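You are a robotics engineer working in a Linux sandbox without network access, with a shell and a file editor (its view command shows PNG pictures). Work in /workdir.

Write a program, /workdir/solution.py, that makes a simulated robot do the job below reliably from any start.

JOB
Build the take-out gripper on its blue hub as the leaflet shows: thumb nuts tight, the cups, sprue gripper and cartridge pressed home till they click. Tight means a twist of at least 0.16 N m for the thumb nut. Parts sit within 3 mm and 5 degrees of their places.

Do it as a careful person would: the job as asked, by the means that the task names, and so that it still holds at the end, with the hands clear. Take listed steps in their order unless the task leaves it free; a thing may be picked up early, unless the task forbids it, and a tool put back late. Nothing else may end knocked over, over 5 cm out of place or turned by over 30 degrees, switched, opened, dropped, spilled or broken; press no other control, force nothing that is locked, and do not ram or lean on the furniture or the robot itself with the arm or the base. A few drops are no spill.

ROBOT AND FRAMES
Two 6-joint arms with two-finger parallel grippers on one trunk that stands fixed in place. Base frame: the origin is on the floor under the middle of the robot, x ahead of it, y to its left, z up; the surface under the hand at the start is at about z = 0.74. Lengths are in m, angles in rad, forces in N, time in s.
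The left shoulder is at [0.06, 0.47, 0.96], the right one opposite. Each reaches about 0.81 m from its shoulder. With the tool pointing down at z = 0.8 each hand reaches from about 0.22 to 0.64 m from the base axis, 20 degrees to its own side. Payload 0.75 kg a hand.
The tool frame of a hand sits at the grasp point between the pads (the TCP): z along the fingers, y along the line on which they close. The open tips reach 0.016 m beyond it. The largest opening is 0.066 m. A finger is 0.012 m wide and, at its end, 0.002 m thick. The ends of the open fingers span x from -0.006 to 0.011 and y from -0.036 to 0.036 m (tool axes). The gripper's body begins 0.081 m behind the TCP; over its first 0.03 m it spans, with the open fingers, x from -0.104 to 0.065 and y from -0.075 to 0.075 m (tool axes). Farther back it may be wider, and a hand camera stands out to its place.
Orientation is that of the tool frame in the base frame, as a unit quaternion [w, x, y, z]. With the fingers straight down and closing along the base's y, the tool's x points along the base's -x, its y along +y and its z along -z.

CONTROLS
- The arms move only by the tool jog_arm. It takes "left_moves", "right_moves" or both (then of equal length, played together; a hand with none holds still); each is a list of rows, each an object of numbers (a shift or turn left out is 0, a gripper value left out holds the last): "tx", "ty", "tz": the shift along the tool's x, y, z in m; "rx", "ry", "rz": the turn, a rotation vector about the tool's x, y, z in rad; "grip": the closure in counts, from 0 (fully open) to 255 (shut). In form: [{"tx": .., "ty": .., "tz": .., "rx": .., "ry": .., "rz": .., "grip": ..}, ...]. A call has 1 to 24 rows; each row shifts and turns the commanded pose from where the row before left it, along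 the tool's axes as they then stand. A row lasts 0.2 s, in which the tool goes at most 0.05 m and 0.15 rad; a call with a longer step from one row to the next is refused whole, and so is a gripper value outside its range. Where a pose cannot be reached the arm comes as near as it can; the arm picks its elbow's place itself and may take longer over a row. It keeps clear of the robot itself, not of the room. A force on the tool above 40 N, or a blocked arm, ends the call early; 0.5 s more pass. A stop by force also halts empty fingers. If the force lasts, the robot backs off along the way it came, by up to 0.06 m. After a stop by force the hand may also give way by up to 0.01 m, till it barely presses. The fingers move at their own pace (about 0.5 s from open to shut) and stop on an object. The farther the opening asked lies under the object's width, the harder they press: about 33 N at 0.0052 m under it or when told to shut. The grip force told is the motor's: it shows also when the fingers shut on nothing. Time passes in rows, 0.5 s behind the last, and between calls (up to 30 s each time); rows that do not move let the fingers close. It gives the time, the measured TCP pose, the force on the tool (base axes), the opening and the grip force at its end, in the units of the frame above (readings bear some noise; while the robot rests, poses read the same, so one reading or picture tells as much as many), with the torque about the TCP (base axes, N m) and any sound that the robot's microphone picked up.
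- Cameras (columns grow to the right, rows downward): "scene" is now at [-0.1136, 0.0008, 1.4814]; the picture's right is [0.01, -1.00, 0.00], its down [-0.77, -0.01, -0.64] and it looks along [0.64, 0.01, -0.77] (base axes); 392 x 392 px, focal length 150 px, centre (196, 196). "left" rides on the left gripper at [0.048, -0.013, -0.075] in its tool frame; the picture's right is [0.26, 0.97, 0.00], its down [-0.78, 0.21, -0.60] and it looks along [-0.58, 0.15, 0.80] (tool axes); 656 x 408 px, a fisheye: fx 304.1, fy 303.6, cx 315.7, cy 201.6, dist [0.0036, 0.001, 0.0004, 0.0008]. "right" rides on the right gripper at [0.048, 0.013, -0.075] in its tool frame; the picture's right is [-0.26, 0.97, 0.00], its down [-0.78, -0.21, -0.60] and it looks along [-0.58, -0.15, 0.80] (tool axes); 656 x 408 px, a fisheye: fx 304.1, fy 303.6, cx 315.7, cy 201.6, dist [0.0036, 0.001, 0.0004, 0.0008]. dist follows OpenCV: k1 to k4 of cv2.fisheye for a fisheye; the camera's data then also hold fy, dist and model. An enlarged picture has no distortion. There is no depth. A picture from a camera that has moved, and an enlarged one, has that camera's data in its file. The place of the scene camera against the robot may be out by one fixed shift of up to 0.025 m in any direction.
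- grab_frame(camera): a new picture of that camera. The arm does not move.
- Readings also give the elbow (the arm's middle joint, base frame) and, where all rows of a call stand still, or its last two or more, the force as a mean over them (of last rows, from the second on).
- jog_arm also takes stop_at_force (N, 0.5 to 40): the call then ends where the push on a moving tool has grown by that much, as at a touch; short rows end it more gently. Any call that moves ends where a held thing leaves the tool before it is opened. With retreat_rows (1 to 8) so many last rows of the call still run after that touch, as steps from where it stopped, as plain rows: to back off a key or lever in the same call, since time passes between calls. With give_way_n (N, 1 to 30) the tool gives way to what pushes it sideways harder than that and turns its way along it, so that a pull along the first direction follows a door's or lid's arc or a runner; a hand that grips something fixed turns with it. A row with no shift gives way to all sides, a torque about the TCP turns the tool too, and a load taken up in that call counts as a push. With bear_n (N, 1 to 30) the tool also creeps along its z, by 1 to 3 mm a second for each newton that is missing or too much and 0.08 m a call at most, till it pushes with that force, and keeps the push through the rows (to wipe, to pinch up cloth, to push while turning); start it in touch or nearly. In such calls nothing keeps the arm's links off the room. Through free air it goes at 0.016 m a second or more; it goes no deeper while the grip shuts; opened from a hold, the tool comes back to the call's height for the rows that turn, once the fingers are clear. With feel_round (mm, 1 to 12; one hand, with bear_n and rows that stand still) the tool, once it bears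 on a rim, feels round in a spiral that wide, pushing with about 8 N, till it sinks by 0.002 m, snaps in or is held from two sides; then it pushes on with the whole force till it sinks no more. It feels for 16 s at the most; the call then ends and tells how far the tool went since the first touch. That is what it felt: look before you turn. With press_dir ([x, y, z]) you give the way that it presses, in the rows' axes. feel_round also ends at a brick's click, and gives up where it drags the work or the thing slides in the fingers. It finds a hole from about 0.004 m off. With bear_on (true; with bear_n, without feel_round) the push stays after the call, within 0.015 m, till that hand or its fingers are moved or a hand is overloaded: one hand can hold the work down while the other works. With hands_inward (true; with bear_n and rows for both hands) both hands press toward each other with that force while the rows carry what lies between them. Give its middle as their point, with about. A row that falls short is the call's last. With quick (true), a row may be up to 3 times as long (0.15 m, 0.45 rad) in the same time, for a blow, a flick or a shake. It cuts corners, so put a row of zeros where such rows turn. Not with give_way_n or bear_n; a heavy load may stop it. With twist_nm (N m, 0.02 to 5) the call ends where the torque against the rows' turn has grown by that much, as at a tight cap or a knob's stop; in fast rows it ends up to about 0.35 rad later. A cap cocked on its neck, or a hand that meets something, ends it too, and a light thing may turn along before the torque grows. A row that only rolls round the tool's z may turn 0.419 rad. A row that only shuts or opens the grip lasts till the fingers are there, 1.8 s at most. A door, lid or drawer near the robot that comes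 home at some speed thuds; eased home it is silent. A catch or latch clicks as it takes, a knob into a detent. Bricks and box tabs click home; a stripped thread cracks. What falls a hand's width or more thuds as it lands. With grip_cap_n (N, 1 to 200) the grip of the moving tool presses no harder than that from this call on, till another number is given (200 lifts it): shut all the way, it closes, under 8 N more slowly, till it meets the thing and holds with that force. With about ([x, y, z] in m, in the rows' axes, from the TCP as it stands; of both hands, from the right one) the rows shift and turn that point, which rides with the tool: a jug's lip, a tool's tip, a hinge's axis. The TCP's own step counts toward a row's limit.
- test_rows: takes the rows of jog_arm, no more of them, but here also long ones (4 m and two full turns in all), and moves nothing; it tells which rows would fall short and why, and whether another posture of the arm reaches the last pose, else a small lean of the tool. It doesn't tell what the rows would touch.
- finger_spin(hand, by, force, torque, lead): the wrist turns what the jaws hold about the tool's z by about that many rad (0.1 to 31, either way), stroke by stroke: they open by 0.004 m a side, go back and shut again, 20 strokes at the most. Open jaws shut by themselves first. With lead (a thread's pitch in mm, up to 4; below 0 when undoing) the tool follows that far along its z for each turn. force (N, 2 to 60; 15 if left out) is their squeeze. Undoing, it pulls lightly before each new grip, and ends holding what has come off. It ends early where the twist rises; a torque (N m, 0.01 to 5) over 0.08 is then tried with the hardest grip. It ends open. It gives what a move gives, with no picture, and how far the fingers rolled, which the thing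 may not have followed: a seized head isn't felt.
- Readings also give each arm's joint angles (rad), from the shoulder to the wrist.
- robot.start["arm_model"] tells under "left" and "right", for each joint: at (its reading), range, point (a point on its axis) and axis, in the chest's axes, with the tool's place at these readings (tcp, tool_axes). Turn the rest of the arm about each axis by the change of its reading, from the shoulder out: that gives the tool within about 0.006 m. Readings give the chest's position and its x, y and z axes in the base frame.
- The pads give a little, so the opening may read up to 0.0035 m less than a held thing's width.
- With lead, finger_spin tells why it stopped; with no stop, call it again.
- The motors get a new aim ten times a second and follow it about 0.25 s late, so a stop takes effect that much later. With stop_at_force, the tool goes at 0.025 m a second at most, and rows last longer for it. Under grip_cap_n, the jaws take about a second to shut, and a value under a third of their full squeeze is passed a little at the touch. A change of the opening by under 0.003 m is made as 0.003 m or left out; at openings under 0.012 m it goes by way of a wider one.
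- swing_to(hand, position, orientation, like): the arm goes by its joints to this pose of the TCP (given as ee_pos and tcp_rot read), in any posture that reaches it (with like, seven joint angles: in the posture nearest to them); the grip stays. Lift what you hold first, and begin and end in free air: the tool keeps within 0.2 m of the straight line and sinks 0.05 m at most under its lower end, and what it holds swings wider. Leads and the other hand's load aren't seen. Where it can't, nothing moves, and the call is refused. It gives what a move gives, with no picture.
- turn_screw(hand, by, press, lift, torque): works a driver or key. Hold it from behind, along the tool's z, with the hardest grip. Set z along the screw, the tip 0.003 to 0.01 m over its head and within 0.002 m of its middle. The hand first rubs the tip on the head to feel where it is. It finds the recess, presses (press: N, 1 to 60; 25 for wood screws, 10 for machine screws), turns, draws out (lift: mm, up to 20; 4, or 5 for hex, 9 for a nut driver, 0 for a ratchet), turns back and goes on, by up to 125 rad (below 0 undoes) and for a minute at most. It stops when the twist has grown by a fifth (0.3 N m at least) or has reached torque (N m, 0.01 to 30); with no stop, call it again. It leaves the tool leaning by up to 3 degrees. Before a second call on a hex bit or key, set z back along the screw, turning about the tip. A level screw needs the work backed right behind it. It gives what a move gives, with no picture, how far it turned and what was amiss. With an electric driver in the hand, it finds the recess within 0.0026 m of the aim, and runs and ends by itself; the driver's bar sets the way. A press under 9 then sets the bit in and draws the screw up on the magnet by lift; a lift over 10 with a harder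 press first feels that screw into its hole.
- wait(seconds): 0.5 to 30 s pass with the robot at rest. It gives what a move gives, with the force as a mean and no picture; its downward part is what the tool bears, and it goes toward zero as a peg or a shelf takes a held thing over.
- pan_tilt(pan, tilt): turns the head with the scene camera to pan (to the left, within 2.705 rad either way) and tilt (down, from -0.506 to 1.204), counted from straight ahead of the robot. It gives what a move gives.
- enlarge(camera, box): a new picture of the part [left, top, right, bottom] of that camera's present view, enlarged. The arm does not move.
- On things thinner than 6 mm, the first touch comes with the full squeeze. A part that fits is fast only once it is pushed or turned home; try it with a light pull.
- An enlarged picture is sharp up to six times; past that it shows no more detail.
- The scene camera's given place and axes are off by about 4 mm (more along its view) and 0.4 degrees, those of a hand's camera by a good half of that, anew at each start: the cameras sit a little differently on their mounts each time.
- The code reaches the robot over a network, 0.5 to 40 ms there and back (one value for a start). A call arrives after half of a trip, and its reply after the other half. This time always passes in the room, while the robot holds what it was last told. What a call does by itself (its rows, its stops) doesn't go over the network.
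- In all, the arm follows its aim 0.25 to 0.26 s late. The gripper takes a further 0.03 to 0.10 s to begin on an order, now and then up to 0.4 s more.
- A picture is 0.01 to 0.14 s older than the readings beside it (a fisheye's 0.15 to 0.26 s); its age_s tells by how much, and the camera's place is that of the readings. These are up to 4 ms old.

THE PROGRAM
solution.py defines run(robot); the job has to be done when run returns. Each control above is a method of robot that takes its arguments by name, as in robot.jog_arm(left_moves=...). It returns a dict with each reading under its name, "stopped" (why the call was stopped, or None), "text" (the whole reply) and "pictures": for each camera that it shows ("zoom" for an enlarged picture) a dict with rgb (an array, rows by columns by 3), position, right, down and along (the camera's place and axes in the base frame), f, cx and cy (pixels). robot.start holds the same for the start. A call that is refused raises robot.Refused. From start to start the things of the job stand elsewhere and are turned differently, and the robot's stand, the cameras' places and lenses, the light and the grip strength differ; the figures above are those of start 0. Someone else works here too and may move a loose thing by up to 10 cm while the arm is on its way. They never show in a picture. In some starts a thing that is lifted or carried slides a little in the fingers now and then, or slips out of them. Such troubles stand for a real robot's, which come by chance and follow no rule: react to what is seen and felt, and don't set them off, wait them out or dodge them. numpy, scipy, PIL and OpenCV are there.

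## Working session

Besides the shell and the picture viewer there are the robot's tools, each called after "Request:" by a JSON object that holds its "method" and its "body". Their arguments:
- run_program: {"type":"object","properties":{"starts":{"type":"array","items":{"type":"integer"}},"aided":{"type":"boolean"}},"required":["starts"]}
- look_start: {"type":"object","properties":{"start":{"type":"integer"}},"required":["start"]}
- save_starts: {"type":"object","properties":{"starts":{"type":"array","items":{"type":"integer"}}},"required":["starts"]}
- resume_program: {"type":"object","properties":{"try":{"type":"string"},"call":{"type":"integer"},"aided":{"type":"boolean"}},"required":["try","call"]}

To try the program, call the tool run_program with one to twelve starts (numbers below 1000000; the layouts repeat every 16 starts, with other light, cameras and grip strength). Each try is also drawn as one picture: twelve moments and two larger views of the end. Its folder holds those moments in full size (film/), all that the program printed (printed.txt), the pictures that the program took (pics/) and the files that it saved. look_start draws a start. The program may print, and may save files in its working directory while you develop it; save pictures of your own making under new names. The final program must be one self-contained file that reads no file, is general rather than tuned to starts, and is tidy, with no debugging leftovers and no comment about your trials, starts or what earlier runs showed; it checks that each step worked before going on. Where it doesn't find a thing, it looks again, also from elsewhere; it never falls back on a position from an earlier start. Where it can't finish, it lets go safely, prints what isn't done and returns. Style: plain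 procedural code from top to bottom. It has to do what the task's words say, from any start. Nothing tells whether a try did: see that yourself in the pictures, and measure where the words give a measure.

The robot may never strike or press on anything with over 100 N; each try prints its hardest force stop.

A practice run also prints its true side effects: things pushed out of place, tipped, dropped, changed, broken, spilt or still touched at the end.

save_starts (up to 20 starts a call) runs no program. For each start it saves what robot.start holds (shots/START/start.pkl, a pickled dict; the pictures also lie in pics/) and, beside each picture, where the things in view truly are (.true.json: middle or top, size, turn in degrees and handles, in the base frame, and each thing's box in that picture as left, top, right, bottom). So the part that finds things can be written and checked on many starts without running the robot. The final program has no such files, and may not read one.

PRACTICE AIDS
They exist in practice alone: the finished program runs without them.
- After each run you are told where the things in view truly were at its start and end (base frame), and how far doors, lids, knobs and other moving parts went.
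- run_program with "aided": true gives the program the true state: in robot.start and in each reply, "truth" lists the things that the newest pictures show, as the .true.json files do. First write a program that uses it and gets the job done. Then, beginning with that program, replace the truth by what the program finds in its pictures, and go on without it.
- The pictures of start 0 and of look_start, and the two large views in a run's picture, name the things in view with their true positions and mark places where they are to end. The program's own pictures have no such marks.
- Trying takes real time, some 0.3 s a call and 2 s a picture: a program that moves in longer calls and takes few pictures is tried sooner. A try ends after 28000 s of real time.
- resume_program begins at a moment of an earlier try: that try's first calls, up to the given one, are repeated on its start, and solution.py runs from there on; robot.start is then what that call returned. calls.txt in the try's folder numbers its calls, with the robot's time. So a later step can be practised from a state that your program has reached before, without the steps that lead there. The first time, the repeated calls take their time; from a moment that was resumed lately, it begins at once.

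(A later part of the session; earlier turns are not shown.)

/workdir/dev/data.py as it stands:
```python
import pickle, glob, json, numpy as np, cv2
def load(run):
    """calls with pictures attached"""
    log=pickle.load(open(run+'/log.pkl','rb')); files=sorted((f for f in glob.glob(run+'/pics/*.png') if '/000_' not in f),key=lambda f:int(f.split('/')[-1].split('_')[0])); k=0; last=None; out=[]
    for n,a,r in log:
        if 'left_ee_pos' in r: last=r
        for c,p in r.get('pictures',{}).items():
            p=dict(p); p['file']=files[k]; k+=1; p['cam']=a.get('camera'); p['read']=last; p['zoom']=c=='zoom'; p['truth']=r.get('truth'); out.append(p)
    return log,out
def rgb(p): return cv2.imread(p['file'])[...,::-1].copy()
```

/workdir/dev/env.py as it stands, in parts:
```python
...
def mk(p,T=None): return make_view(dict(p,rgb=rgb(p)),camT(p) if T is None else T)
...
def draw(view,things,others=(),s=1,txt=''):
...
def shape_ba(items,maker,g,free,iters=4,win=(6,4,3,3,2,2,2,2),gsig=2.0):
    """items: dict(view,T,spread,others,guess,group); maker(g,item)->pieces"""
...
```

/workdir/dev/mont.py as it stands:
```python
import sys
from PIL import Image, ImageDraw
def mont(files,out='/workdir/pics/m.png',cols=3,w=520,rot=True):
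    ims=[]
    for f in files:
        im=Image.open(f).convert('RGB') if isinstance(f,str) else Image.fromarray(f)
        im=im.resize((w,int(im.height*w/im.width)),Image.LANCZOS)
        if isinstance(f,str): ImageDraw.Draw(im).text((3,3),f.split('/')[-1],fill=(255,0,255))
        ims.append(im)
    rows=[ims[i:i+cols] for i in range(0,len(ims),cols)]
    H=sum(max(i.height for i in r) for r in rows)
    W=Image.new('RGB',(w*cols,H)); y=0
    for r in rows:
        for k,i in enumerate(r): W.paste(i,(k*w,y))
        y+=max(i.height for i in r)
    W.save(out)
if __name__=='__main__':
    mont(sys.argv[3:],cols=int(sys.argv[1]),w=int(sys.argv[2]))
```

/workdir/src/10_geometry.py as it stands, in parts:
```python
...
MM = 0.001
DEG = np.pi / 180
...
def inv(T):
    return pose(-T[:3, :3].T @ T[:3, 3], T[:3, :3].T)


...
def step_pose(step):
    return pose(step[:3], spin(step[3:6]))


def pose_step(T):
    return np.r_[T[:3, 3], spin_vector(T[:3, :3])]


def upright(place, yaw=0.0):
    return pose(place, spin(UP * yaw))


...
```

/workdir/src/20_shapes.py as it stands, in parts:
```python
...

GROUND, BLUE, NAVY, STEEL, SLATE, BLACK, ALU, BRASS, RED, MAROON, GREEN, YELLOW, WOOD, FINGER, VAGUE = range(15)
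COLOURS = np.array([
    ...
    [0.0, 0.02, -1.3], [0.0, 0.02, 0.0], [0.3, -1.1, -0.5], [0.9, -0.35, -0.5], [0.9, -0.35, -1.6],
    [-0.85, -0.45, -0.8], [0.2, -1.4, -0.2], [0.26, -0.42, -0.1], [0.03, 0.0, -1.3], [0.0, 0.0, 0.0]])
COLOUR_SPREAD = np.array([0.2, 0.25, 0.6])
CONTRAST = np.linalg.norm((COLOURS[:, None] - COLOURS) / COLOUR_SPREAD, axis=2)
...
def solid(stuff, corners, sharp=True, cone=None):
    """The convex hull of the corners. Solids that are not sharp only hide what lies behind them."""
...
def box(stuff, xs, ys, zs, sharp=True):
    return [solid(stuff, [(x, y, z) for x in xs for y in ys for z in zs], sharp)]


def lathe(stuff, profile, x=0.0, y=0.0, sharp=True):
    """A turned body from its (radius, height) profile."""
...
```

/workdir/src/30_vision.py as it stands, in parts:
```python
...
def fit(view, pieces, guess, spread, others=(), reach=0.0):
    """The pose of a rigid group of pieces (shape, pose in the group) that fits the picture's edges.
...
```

View /workdir/pics/m.png

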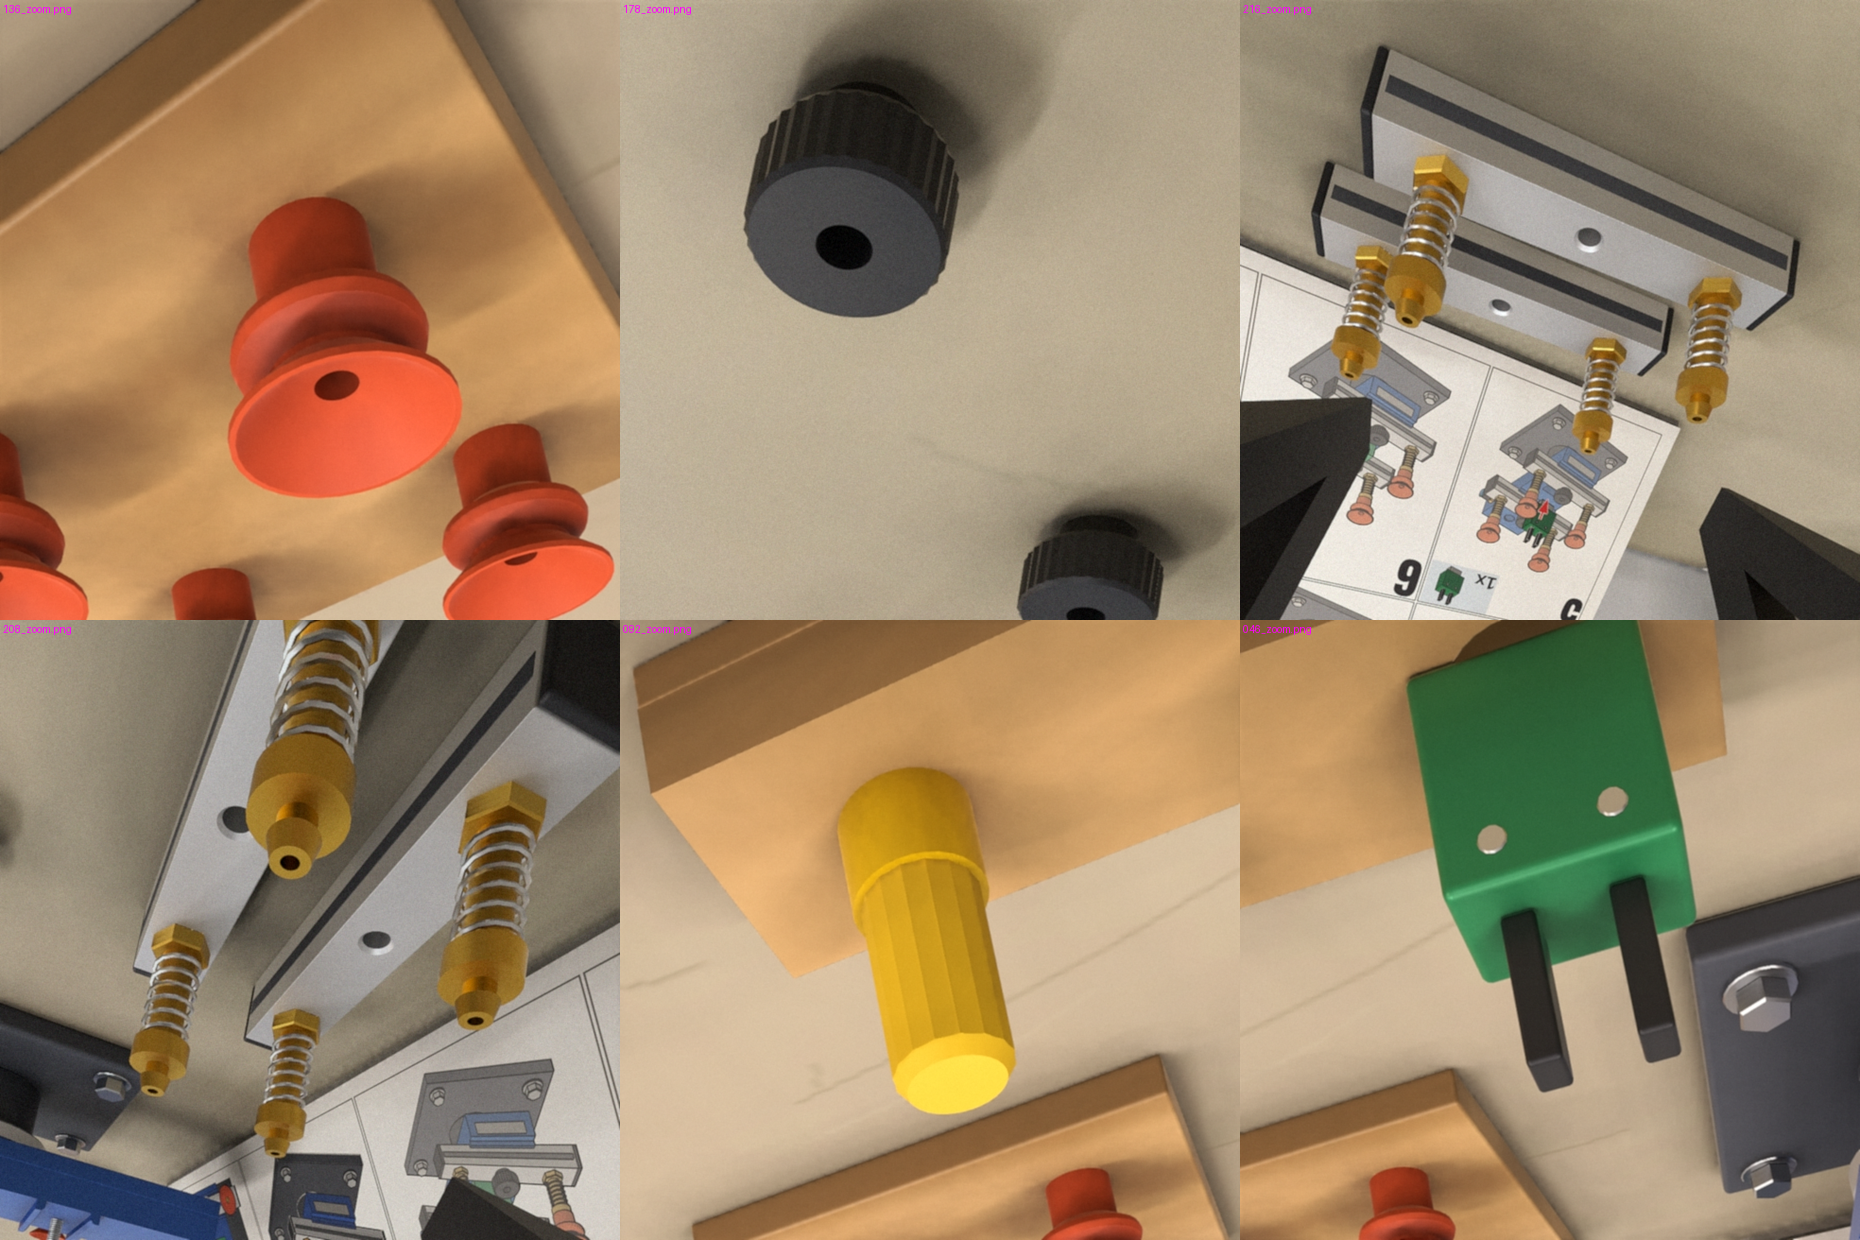

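```bash
cd /workdir; python3 - <<'EOF'
s=open('/workdir/src/20_shapes.py').read()
s=s.replace("WOOD, FINGER, VAGUE = range(15)","WOOD, FINGER, SOOT, VAGUE = range(16)").replace("[0.03, 0.0, -1.3], [0.0, 0.0, 0.0]])","[0.03, 0.0, -1.3],\n    [0.0, 0.0, -2.3], [0.0, 0.0, 0.0]])")
open('/workdir/src/20_shapes.py','w').write(s)
EOF
cat >> dev/models.py <<'EOF'
CUPP=dict(rn=6.5,z1=10.5,rb=12,z2=14.5,z3=16,rw=7.5,z4=20,rl=15,z5=26.3,z6=27)
def cup_shape(g): return lathe(RED,[(g['rn'],0),(g['rn'],g['z1']),(g['rb'],g['z2']),(g['rb'],g['z3']),(g['rw'],g['z4']),(g['rl'],g['z5']),(g['rl'],g['z6'])])
NUTP=dict(rc=7,zc=5,r=11.9,z=15,rh=3.1)
def nut_shape(g): return lathe(BLACK,[(g['rc'],0),(g['rc'],g['zc']),(g['r'],g['zc']),(g['r'],g['z'])])+lathe(SOOT,[(g['rh'],g['z']-1),(g['rh'],g['z']+0.02)])
CARP=dict(r0=9,z0=13,r1=8.1,z1=36,r2=6.3,z2=38)
def car_shape(g): return lathe(YELLOW,[(g['r0'],0),(g['r0'],g['z0']),(g['r1'],g['z0']),(g['r1'],g['z1']),(g['r2'],g['z2'])])
SPRP=dict(x=10,y=16,z=34,jx=4,j0=6,j1=11,jz=56,c=0.6)
def spr_shape(g):
    c=g['c']
    return [solid(GREEN,[(i*(g['x']-a),j*(g['y']-b),z) for i in(-1,1) for j in(-1,1) for a,b,z in((c,c,g['z']),(0,c,g['z']-c),(c,0,g['z']-c),(0,c,0),(c,0,0))])]+box(BLACK,(-g['jx'],g['jx']),(g['j0'],g['j1']),(g['z'],g['jz']))+box(BLACK,(-g['jx'],g['jx']),(-g['j0'],-g['j1']),(g['z'],g['jz']))
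RAIP=dict(l=63,e=65,w=10,h=20,s0=7.5,s1=12.5,sl=60,rh=3.4,y=48,rx=6.4,zx=24.5,rs=5.2,z0=47,r0=7,z1=55,rn=2.3,z2=58,rb=3.5,rt=2.5,z3=63)
def rail_shape(g):
    s=box(ALU,(-g['w'],g['w']),(-g['l'],g['l']),(0,g['h']))+box(BLACK,(-g['w']-.02,g['w']+.02),(-g['sl'],g['sl']),(g['s0'],g['s1']))+lathe(SLATE,[(g['rh'],g['h']-1),(g['rh'],g['h']+.02)])
    for k in(-1,1):
        s+=box(BLACK,(-g['w']-.02,g['w']+.02),(k*g['l'],k*g['e']),(0,g['h']+.02))
        s+=lathe(BRASS,[(g['rx'],g['h']),(g['rx'],g['zx'])],0,k*g['y'])+lathe(VAGUE,[(g['rs'],g['zx']),(g['rs'],g['z0'])],0,k*g['y'],False)
        s+=lathe(BRASS,[(g['r0'],g['z0']),(g['r0'],g['z1']),(g['rn'],g['z1']),(g['rn'],g['z2']),(g['rb'],g['z2']),(g['rt'],g['z3'])],0,k*g['y'])
    return s
EOF
cat > dev/ba1.py <<'EOF'
exec(open('/workdir/dev/env.py').read())
log,P=load('runs/011_start0'); P=[p for p in P if 'tag' in p]
K={'suction cup':(cup_shape,CUPP,0.010,0),'thumb nut':(nut_shape,NUTP,0,0),'vacuum cartridge':(car_shape,CARP,0.018,0),'sprue gripper':(spr_shape,SPRP,0.018,90),'cup rail':(rail_shape,RAIP,0,90)}
name=sys.argv[1]; maker,g,z,dy=K[name]; items=[]
for p in P:
    if p['tag'][0]!=name: continue
    v=mk(p,p['T']); c=p['tag'][1]; G=upright([c[0],c[1],z],p['tag'][2]+dy*DEG)
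    sp=[1*MM,1*MM,0.5*MM,0.3*DEG,0.3*DEG,1*DEG]
    T,q,_=fit(v,[(maker(g),np.eye(4))],G,sp,reach=4*MM); print(p['call'],'%.2f'%q,pose_step(inv(G)@T)*[1000,1000,1000,57,57,57])
    items.append(dict(view=v,T=T,guess=G,spread=sp,pw=30))
free=sys.argv[2].split(',') if len(sys.argv)>2 else []
if free: g=shape_ba(items,lambda g,i:[(maker(g),np.eye(4))],g,free,iters=8,win=(12,10,8,6,4,3,3,3))
for i in items: print(pose_step(inv(i['guess'])@i['T'])*[1000,1000,1000,57,57,57])
mont([draw(i['view'],[(maker(g),i['T'])]) for i in items[-6:]],cols=3,w=620)
EOF
python3 dev/ba1.py 'suction cup' rn,z1,rb,z2,z3,rw,z4,rl,z5,z6
```

```text
100 0.83 [-2.057 -1.013  0.324  0.052 -0.065 -0.   ]
104 0.57 [-1.882 -0.758  0.631  0.15   0.028 -0.   ]
108 0.58 [-1.785 -0.767  0.141  0.15   0.053 -0.   ]
112 0.40 [-1.788 -1.603  0.836  0.571  0.029 -0.001]
117 0.58 [-2.038 -0.928  0.487  0.183 -0.061 -0.   ]
121 0.40 [ 0.315 -1.767  1.574 -0.291  0.373 -0.   ]
126 0.62 [-1.599 -0.832  0.156  0.367 -0.089  0.001]
131 0.61 [-1.784 -1.283  0.358  0.06   0.011 -0.   ]
0 med 0.820 {'rn': 7.92, 'z1': 10.5, 'rb': 12.85, 'z2': 14.74, 'z3': 16.24, 'rw': 7.5, 'z4': 20.0, 'rl': 15.04, 'z5': 26.89, 'z6': 27.53}
1 med 0.825 {'rn': 7.98, 'z1': 10.5, 'rb': 12.98, 'z2': 15.05, 'z3': 15.42, 'rw': 7.5, 'z4': 20.0, 'rl': 15.1, 'z5': 26.55, 'z6': 26.86}
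2 med 0.616 {'rn': 8.02, 'z1': 10.5, 'rb': 12.99, 'z2': 15.16, 'z3': 15.25, 'rw': 7.5, 'z4': 20.0, 'rl': 15.12, 'z5': 26.94, 'z6': 26.91}
3 med 0.346 {'rn': 8.02, 'z1': 10.5, 'rb': 13.0, 'z2': 15.13, 'z3': 15.16, 'rw': 7.5, 'z4': 20.0, 'rl': 15.12, 'z5': 26.86, 'z6': 26.91}
4 med 0.354 {'rn': 8.0, 'z1': 10.5, 'rb': 12.97, 'z2': 15.23, 'z3': 15.24, 'rw': 7.5, 'z4': 20.0, 'rl': 15.09, 'z5': 26.96, 'z6': 26.96}
5 med 0.301 {'rn': 7.98, 'z1': 10.5, 'rb': 12.99, 'z2': 15.33, 'z3': 15.34, 'rw': 7.5, 'z4': 20.0, 'rl': 15.08, 'z5': 27.03, 'z6': 26.96}
6 med 0.300 {'rn': 7.97, 'z1': 10.28, 'rb': 12.99, 'z2': 15.44, 'z3': 15.23, 'rw': 7.5, 'z4': 20.0, 'rl': 15.07, 'z5': 27.07, 'z6': 26.96}
7 med 0.276 {'rn': 7.96, 'z1': 10.11, 'rb': 12.98, 'z2': 15.44, 'z3': 15.39, 'rw': 7.5, 'z4': 20.0, 'rl': 15.06, 'z5': 27.1, 'z6': 26.96}
[-2.071 -0.901 -0.131  0.071 -0.059 -0.   ]
[-1.912 -0.618  0.219  0.031 -0.041  0.   ]
[-1.692 -0.657 -0.212  0.048 -0.015 -0.   ]
[-1.318 -0.511  0.002  0.071 -0.027  0.   ]
[-2.103 -0.94   0.222  0.051 -0.05   0.   ]
[-1.715 -0.999  0.225  0.06   0.051 -0.   ]
[-1.49  -0.884 -0.222  0.081 -0.005  0.   ]
[-1.795 -1.286  0.135  0.051 -0.053  0.   ]
```

View /workdir/pics/m.png

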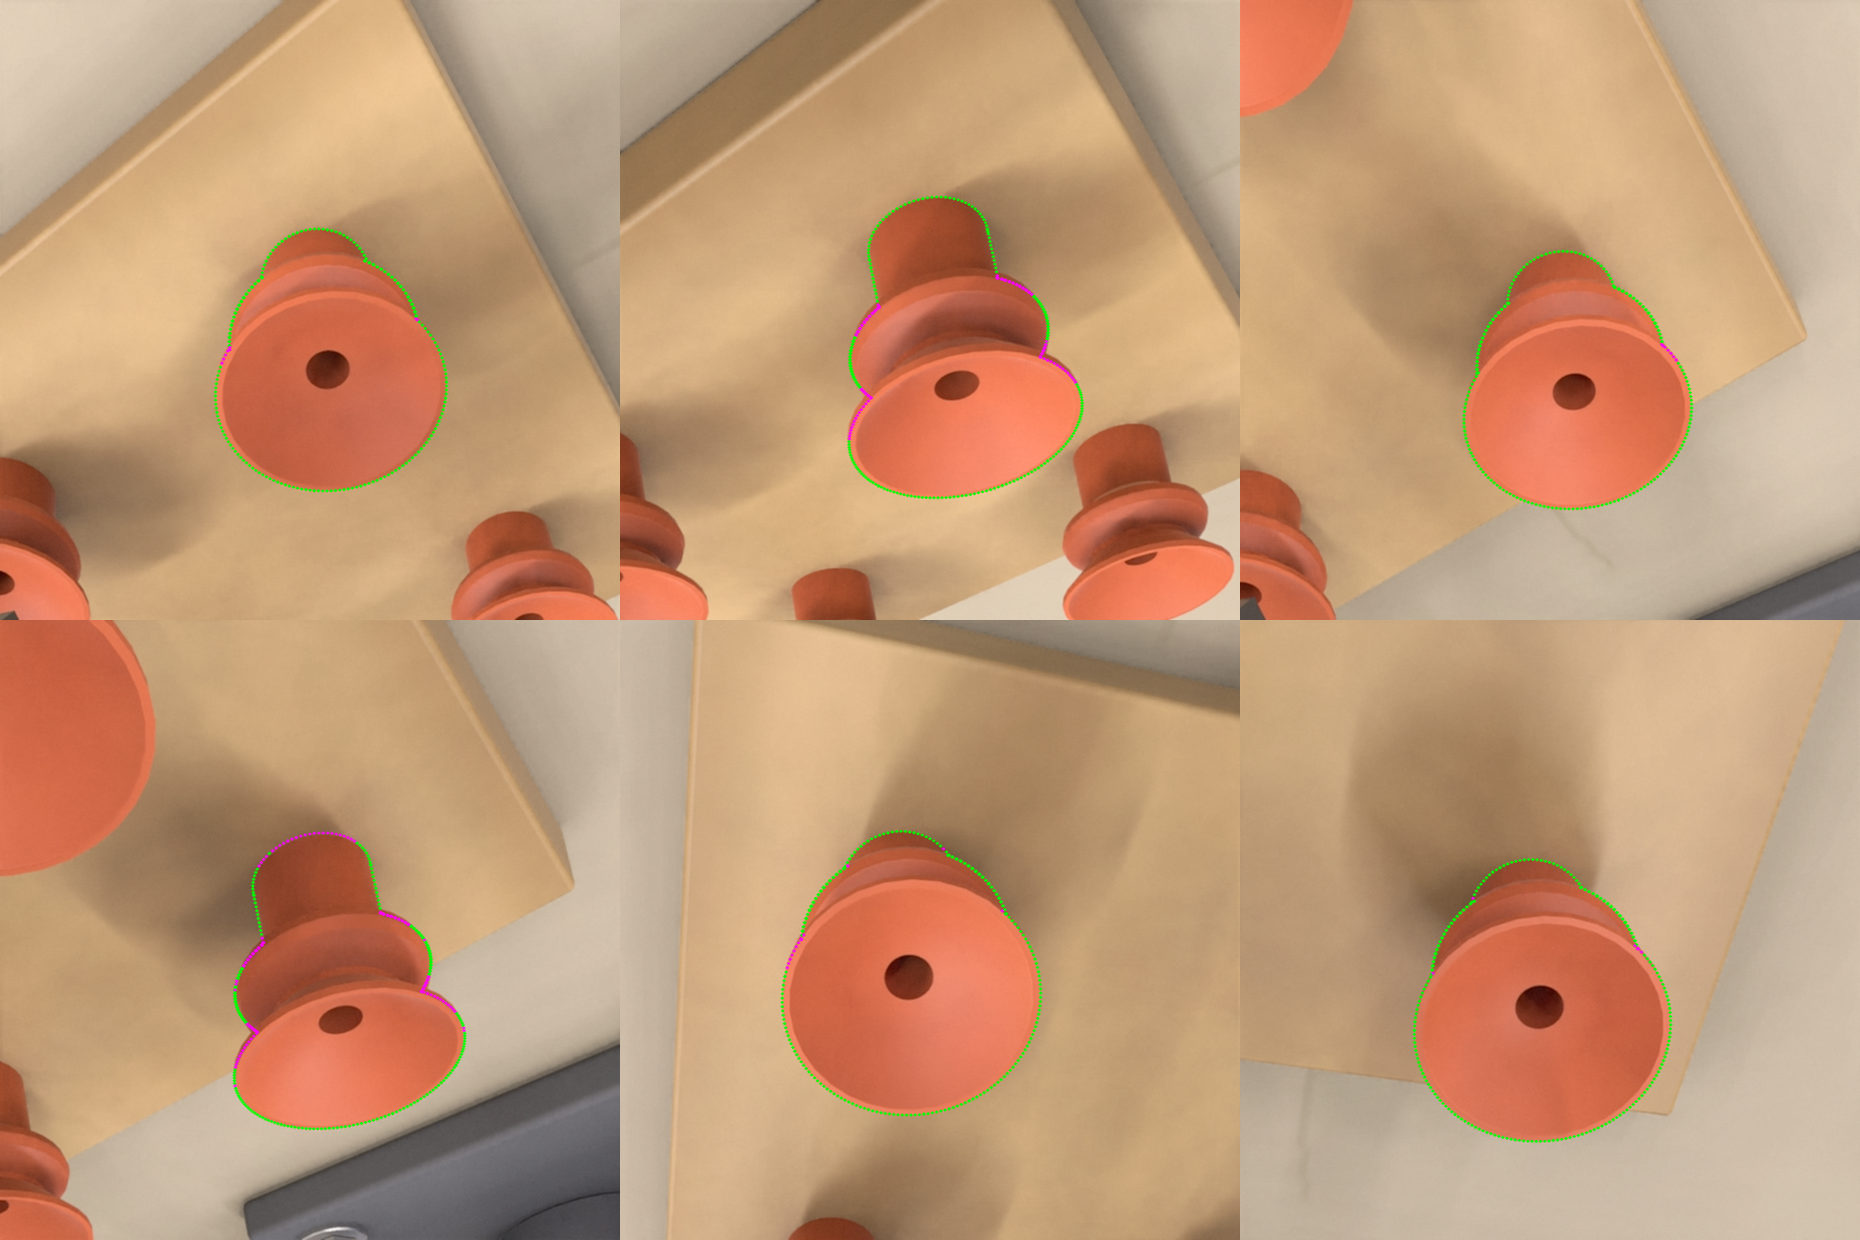

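```bash
cd /workdir; cat >> dev/models.py <<'EOF'
CUPP=dict(rn=8,z1=11,ra=12.2,z2=13.7,rb=13,z3=15.4,rc=12.2,z7=17,rw=8.5,z4=20,rl=15,z5=25.9,z6=27)
def cup_shape(g): return lathe(RED,[(g['rn'],0),(g['rn'],g['z1']),(g['ra'],g['z2']),(g['rb'],g['z3']),(g['rc'],g['z7']),(g['rw'],g['z4']),(g['rl'],g['z5']),(g['rl'],g['z6'])])
EOF
python3 dev/ba1.py 'suction cup' rn,z1,z2,rb,z3,z7,rw,z4,rl,z5,z6 | grep -E '^7 '; cp pics/m.png pics/a.png
python3 dev/ba1.py 'thumb nut' rc,zc,r,z,rh | grep -vE '^[0-6] '; cp pics/m.png pics/b.png
python3 dev/ba1.py 'vacuum cartridge' r0,z0,r1,z1,r2,z2 | grep -vE '^[0-6] '; cp pics/m.png pics/c.png
python3 dev/ba1.py 'sprue gripper' x,y,z,jx,j0,j1,jz | grep -vE '^[0-6] '; cp pics/m.png pics/d.png
python3 dev/ba1.py 'cup rail' l,e,w,h,s0,s1,sl,rh,y,rx,zx,z0,r0,z1,rn,z2,rb,rt,z3 | grep -vE '^[0-6] '; cp pics/m.png pics/e.png; python3 dev/mont.py 2 950 pics/[a-d].png
```

```text
7 med 0.246 {'rn': 7.95, 'z1': 11.0, 'z2': 13.67, 'rb': 12.97, 'z3': 15.43, 'z7': 18.16, 'rw': 10.16, 'z4': 18.6, 'rl': 15.06, 'z5': 27.1, 'z6': 26.94}
137 0.56 [-2.465 -1.092 -1.306 -0.02  -0.08  -0.   ]
141 0.60 [-2.525 -1.123 -0.395  0.038 -0.    -0.   ]
145 0.62 [-2.625 -1.125 -0.689  0.207 -0.046 -0.   ]
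149 0.50 [-3.269 -0.957 -0.514  0.121 -0.174 -0.   ]
154 0.55 [-2.285 -1.457 -0.339  0.05  -0.007 -0.   ]
158 0.49 [-2.098 -0.82  -0.942 -0.014 -0.038  0.   ]
162 0.61 [-2.48  -1.401 -0.527 -0.04  -0.002  0.   ]
7 med 1.150 {'rc': 8.99, 'zc': 4.2, 'r': 11.99, 'z': 12.29, 'rh': 3.26}
[-2.103 -0.611 -0.275  0.003 -0.042  0.   ]
[-1.284 -0.105 -0.135 -0.015 -0.006  0.   ]
[-1.179 -1.264 -0.153  0.02   0.005 -0.   ]
[-0.607 -1.342  0.018  0.014 -0.021 -0.   ]
[-2.181  0.119 -0.007 -0.016 -0.034  0.   ]
[-1.86   0.787  0.346  0.026 -0.024  0.   ]
[-3.287 -0.47   0.177 -0.001 -0.053  0.   ]
63 0.87 [-1.835 -1.108 -0.69   0.341 -0.145  0.   ]
67 0.80 [-1.477 -0.812 -0.144 -0.387  0.017 -0.001]
71 0.89 [-1.062 -1.024 -1.407 -0.086  0.06  -0.   ]
75 0.81 [-1.451 -0.5   -0.809 -0.22   0.189 -0.   ]
80 0.81 [-2.315 -1.063 -0.705  0.046  0.017  0.   ]
84 0.75 [-1.87  -0.686 -0.115  0.234 -0.268  0.   ]
89 0.96 [-1.359 -0.881 -1.521  0.171  0.166 -0.   ]
94 0.79 [-1.77  -1.561 -0.546  0.106 -0.07   0.   ]
7 med 0.278 {'r0': 8.98, 'z0': 11.96, 'r1': 7.94, 'z1': 35.81, 'r2': 6.63, 'z2': 37.99}
[-1.781 -1.25  -0.044  0.02  -0.067  0.   ]
[-1.401 -0.886  0.017  0.054 -0.026 -0.   ]
[-1.171 -1.517 -0.438  0.125 -0.007  0.   ]
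[-1.546 -1.045 -0.232  0.001 -0.025  0.   ]
[-1.785 -1.146  0.273  0.005 -0.036 -0.   ]
[-1.347 -0.796  0.372  0.076 -0.041  0.   ]
[-1.766 -1.176 -0.306  0.18   0.027 -0.   ]
[-1.458 -1.338  0.289  0.018 -0.078 -0.   ]
26 0.33 [-2.01   1.362 -0.244 -0.009 -0.146 -1.116]
30 0.51 [-0.467  2.126 -1.373 -0.379 -0.524 -0.094]
34 0.29 [-0.711  1.459 -1.215  0.726 -0.847  0.3  ]
38 0.51 [-0.217  1.588 -1.182 -0.074 -0.294  0.212]
43 0.63 [-1.991  2.651 -1.241  0.134  0.015 -0.144]
47 0.78 [-1.435  2.888 -1.077 -0.165  0.039  0.061]
52 0.51 [-1.4    1.299 -0.931 -0.08  -0.221  1.56 ]
57 0.52 [-2.151  1.603 -0.444  0.042 -0.066  1.808]
7 med 0.470 {'x': 9.86, 'y': 15.85, 'z': 33.1, 'jx': 3.76, 'j0': 5.16, 'j1': 9.89, 'jz': 55.12}
[-1.87   1.791 -0.189 -0.145 -0.026 -0.123]
[-1.053  1.839  0.021 -0.111 -0.014  0.188]
[-1.269  1.675 -0.313 -0.022 -0.062  0.089]
[-1.456  1.664 -0.009 -0.024 -0.061  0.177]
[-2.001  1.811  0.264 -0.025 -0.002 -0.048]
[-1.507  1.917  0.623 -0.039  0.044  0.237]
[-1.444  1.402 -0.33   0.005 -0.151  0.154]
[-2.031  1.331  0.217 -0.151 -0.116  0.197]
168 0.59 [-1.067  1.306 -1.765  0.349  0.022  0.163]
172 0.36 [-1.325  2.702 -0.726  0.129 -0.296 -0.051]
176 0.62 [-1.635  2.729 -0.948  0.047  0.136  0.014]
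180 0.53 [-0.939  1.95  -1.465 -0.177  0.069 -0.077]
184 0.55 [-0.59   1.909 -1.291 -0.176  0.118 -0.086]
7 med 0.251 {'l': 62.94, 'e': 65.64, 'w': 10.11, 'h': 17.44, 's0': 4.55, 's1': 9.8, 'sl': 61.55, 'rh': 3.48, 'y': 44.22, 'rx': 7.18, 'zx': 21.81, 'z0': 48.02, 'r0': 7.57, 'z1': 54.23, 'rn': 3.37, 'z2': 60.56, 'rb': 3.33, 'rt': 3.27, 'z3': 60.78}
[-0.52   1.426 -0.062  0.031  0.034  0.053]
[-1.142  1.03  -0.247  0.015 -0.159 -0.045]
[-1.259  0.067 -0.067  0.028  0.029  0.02 ]
[-0.197  2.456 -0.051 -0.03   0.018  0.022]
[ 0.553  2.384  0.403 -0.04  -0.004  0.091]
```

View /workdir/pics/m.png

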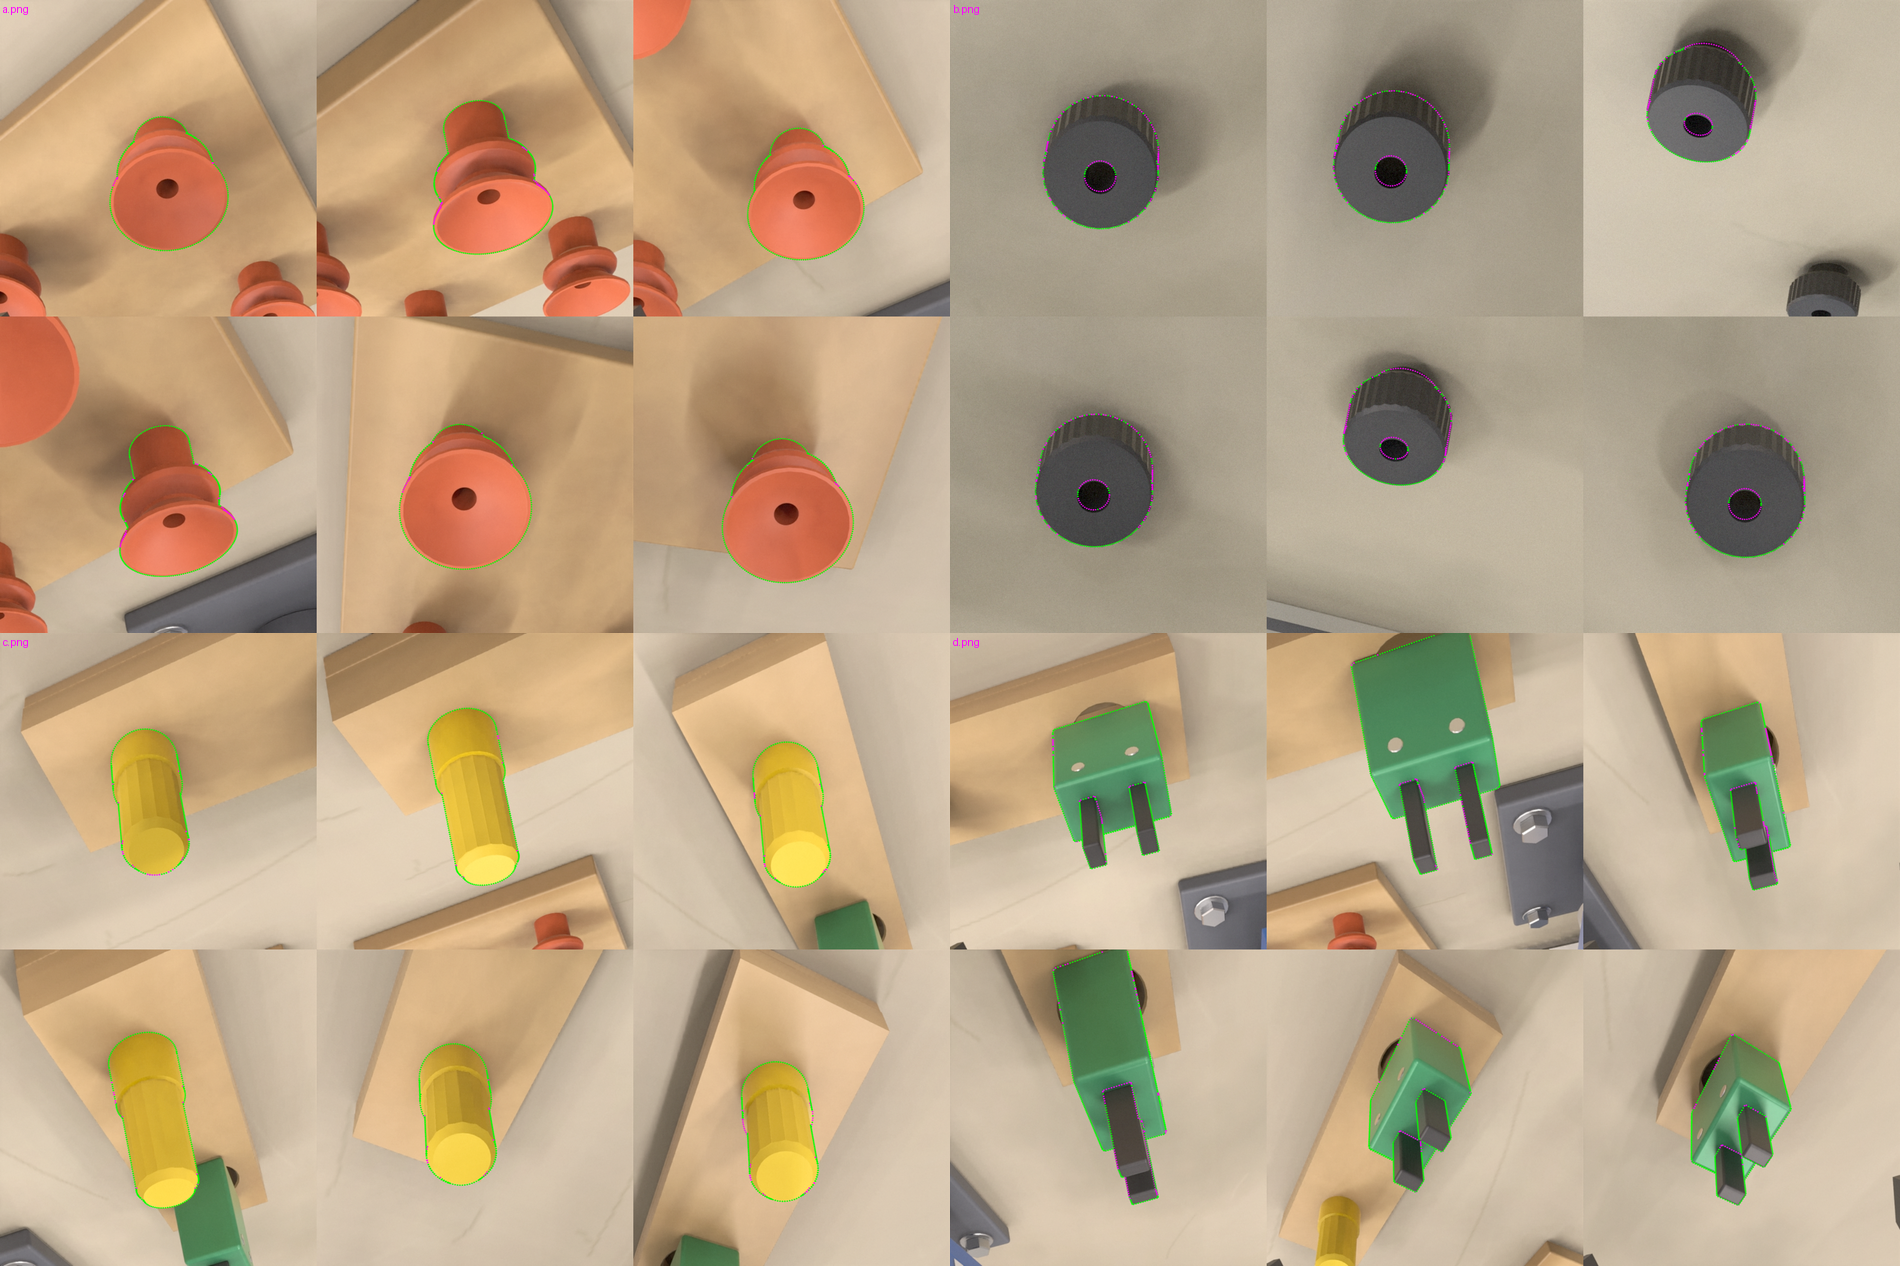

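View /workdir/pics/e.png

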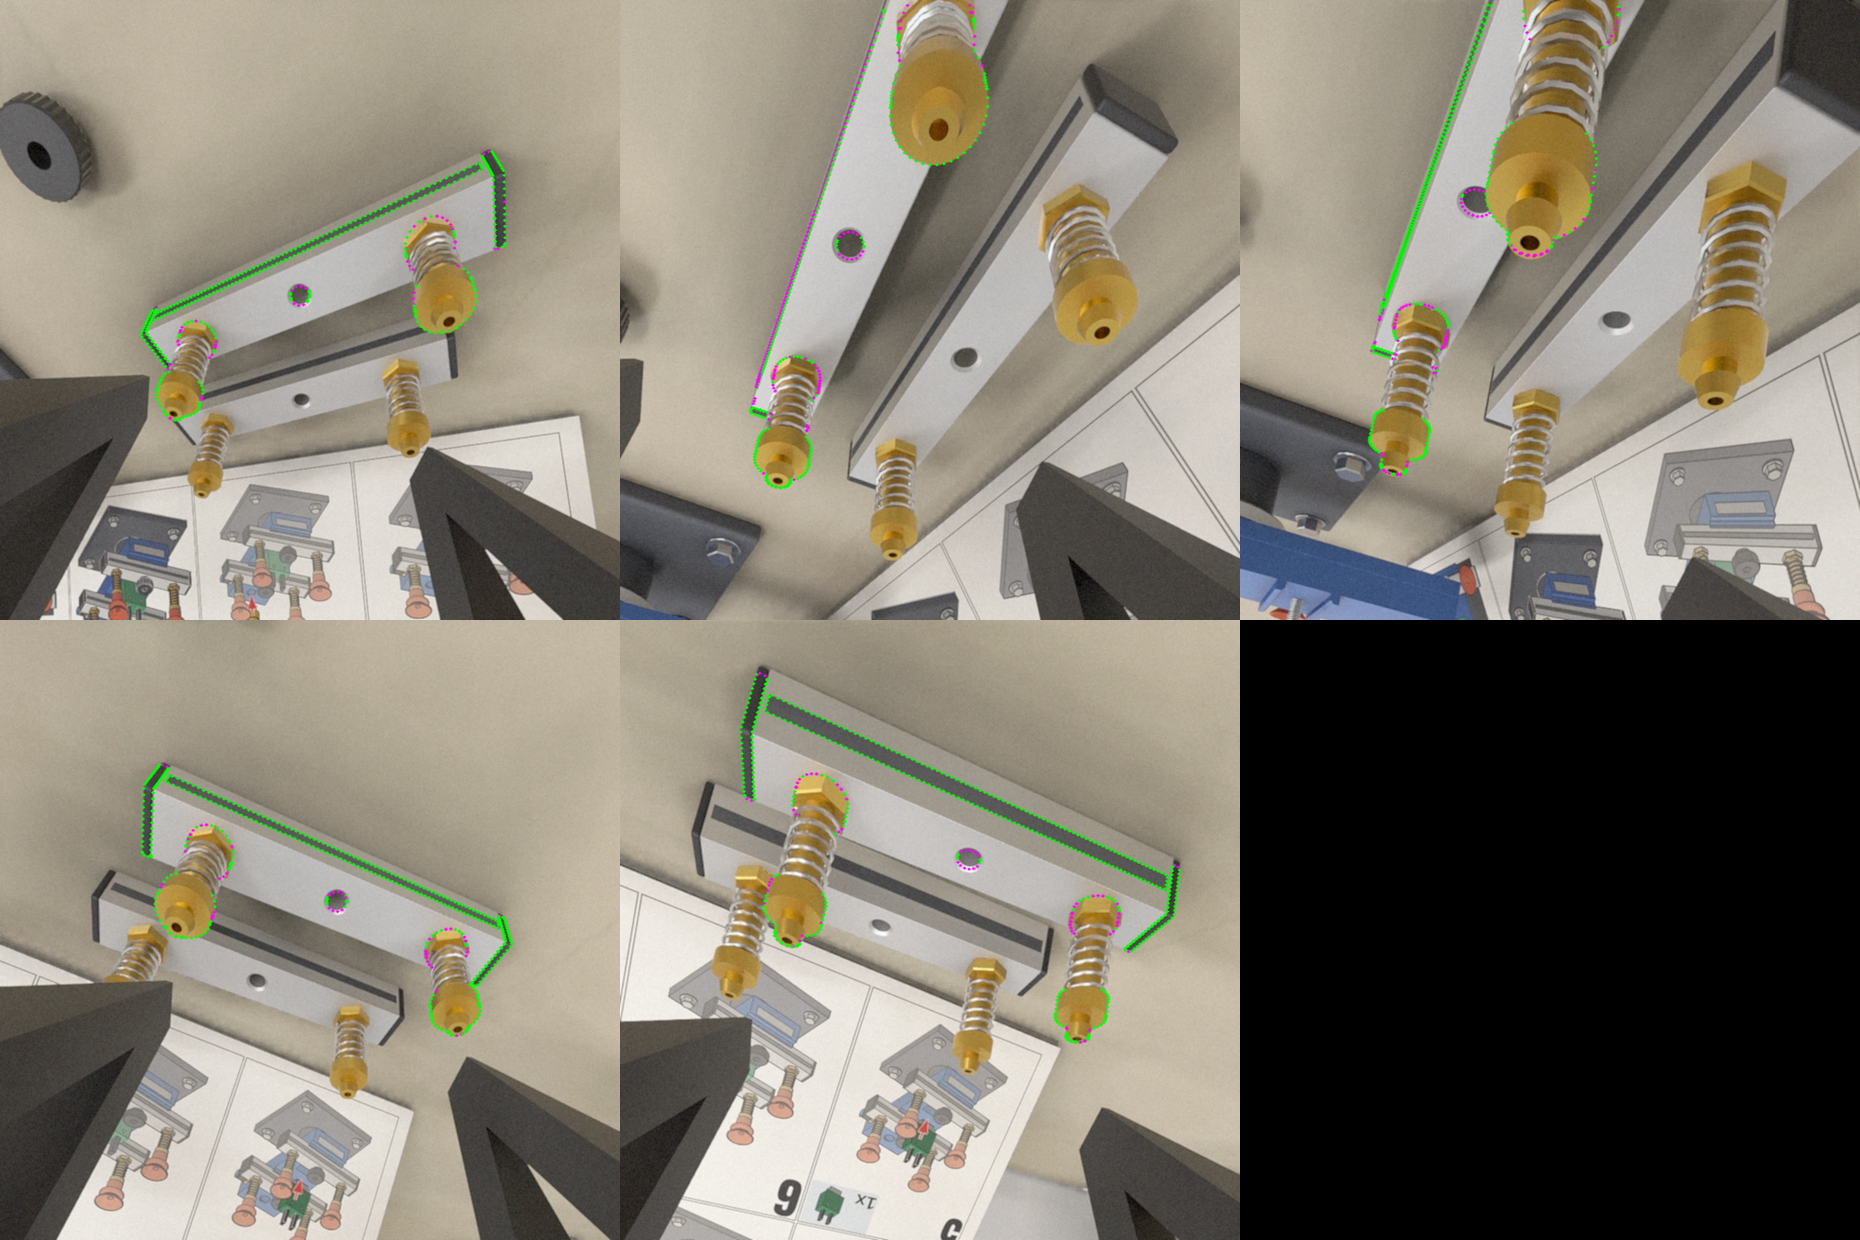

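```bash
cd /workdir; cat >> dev/models.py <<'EOF'
CUPP.update(rn=7.95,z2=13.67,rb=12.97,z3=15.43,rw=10,z4=19,rl=15.05,z5=26.2,z6=27)
NUTP.update(r=11.8,rc=7.5,zc=5)
CARP.update(r0=9,z0=12,r1=7.94,z1=35.9,r2=6.6,z2=38)
SPRP.update(x=9.95,y=15.95,z=34,jx=3.9,j0=5,j1=10,jz=56)
RAIP.update(l=62.5,e=65,s0=7.4,s1=12.6,sl=61,y=44,rx=6.9,z0=50,r0=7.5,z1=56.5,z2=59,rn=2.4,rb=3.4,rt=2.4)
EOF
python3 - <<'EOF'
s=open('/workdir/dev/ba1.py').read()
s=s.replace("free=sys.argv","M=np.median([pose_step(inv(i['guess'])@i['T']) for i in items],0); M[3:5]=0; print('mean',M*1000)\nfor i in items: i['guess']=i['guess']@step_pose(M); i['spread']=[0.4*MM]*3+[0.15*DEG]*3; i['T']=fit(i['view'],[(maker(g),np.eye(4))],i['guess'],i['spread'])[0]\nfree=sys.argv").replace('win=(12,10,8,6,4,3,3,3)','win=(8,6,5,4,3,3,3,3)')
open('/workdir/dev/ba1.py','w').write(s)
EOF
python3 dev/ba1.py 'thumb nut' rc,zc,r,rh | grep -vE '^[0-6] '; cp pics/m.png pics/b.png
python3 dev/ba1.py 'sprue gripper' x,y,z,jx,j0,j1,jz | grep -vE '^[0-6] '
python3 dev/ba1.py 'cup rail' l,e,w,s0,s1,sl,rh,y,rx,zx,z0,r0,z1,z2,rb,rt,z3 | grep -vE '^[0-6] '; cp pics/m.png pics/e.png;  python3 dev/mont.py 1 1500 pics/[be].png
```

```text
137 0.66 [-2.474 -1.063 -1.022  0.129 -0.201 -0.   ]
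141 0.62 [-2.434 -1.078 -0.375  0.063  0.07  -0.   ]
145 0.60 [-3.045 -1.09   0.084  0.201 -0.072 -0.   ]
149 0.52 [-3.793 -0.895 -0.03   0.113 -0.213 -0.   ]
154 0.60 [-2.296 -1.189 -0.569 -0.079  0.036  0.   ]
158 0.45 [-2.197 -1.554 -0.309  0.085 -0.156 -0.   ]
162 0.63 [-2.457 -1.496 -0.225 -0.063 -0.003  0.   ]
mean [-2.457 -1.09  -0.309  0.     0.    -0.   ]
7 med 1.097 {'rc': 6.67, 'zc': 6.86, 'r': 11.76, 'rh': 3.18}
[-0.131 -0.084 -0.095  0.002 -0.006 -0.   ]
[ 0.046  0.014  0.034 -0.003  0.004 -0.   ]
[-0.167 -0.072 -0.082  0.002  0.001  0.   ]
[-0.363  0.042 -0.404 -0.    -0.002 -0.   ]
[ 0.158 -0.141 -0.087 -0.002  0.003  0.   ]
[ 0.205 -0.223 -0.152  0.007  0.004  0.   ]
[-0.093 -0.198 -0.086  0.002 -0.008  0.   ]
26 0.50 [-1.925  1.53  -0.707 -0.151  0.022 -0.756]
30 0.68 [-0.577  2.179 -1.304  0.2   -0.275  0.234]
34 0.78 [-0.473  1.628 -1.907 -0.076 -0.47   0.226]
38 0.79 [-0.492  1.611 -0.913 -0.067 -0.519  0.21 ]
43 0.82 [-1.944  2.576 -1.132  0.437 -0.095 -0.003]
47 0.87 [-1.43   3.113 -0.398  0.089  0.014  0.216]
52 0.63 [-1.31   1.201 -1.361 -0.352 -0.198  0.715]
57 0.58 [-2.266  1.676 -1.043  0.101 -0.125  0.951]
mean [-1.37   1.652 -1.088  0.     0.     3.875]
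7 med 0.537 {'x': 9.85, 'y': 15.83, 'z': 34.31, 'jx': 3.75, 'j0': 5.14, 'j1': 9.88, 'jz': 56.3}
[-0.46   0.221 -0.208 -0.038 -0.039 -0.012]
[ 0.26   0.198  0.079 -0.021 -0.012  0.003]
[-0.04   0.074 -0.168  0.011 -0.024  0.001]
[-0.263  0.042 -0.012  0.005 -0.016  0.003]
[-0.648  0.194  0.144 -0.006  0.016  0.006]
[-0.14   0.151  0.479 -0.008  0.025  0.009]
[-0.216 -0.11  -0.136  0.013 -0.062  0.002]
[-0.734 -0.136  0.099  0.002 -0.047 -0.001]
168 0.86 [-1.236  1.732 -1.404  0.188  0.194  0.121]
172 0.55 [-1.296  2.1   -1.081  0.337 -0.3    0.002]
176 0.77 [-1.609  1.742 -1.124  0.224  0.11   0.054]
180 0.89 [-0.941  2.349 -1.486 -0.065  0.215 -0.041]
184 0.84 [-0.706  2.193 -1.143 -0.125  0.085 -0.044]
mean [-1.236  2.1   -1.143  0.     0.     0.037]
7 med 0.255 {'l': 62.27, 'e': 64.93, 'w': 9.91, 's0': 7.37, 's1': 12.57, 'sl': 60.87, 'rh': 3.38, 'y': 43.65, 'rx': 7.06, 'zx': 24.63, 'z0': 50.47, 'r0': 7.48, 'z1': 56.6, 'z2': 60.59, 'rb': 3.78, 'rt': 3.05, 'z3': 63.54}
[-0.097 -0.192 -0.032  0.005  0.002  0.009]
[-0.244 -0.028 -0.073  0.021 -0.049 -0.012]
[-0.397 -0.098  0.065  0.026  0.017  0.005]
[ 0.097  0.13   0.041 -0.     0.003  0.005]
[ 0.187 -0.029  0.29  -0.022 -0.001  0.031]
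```

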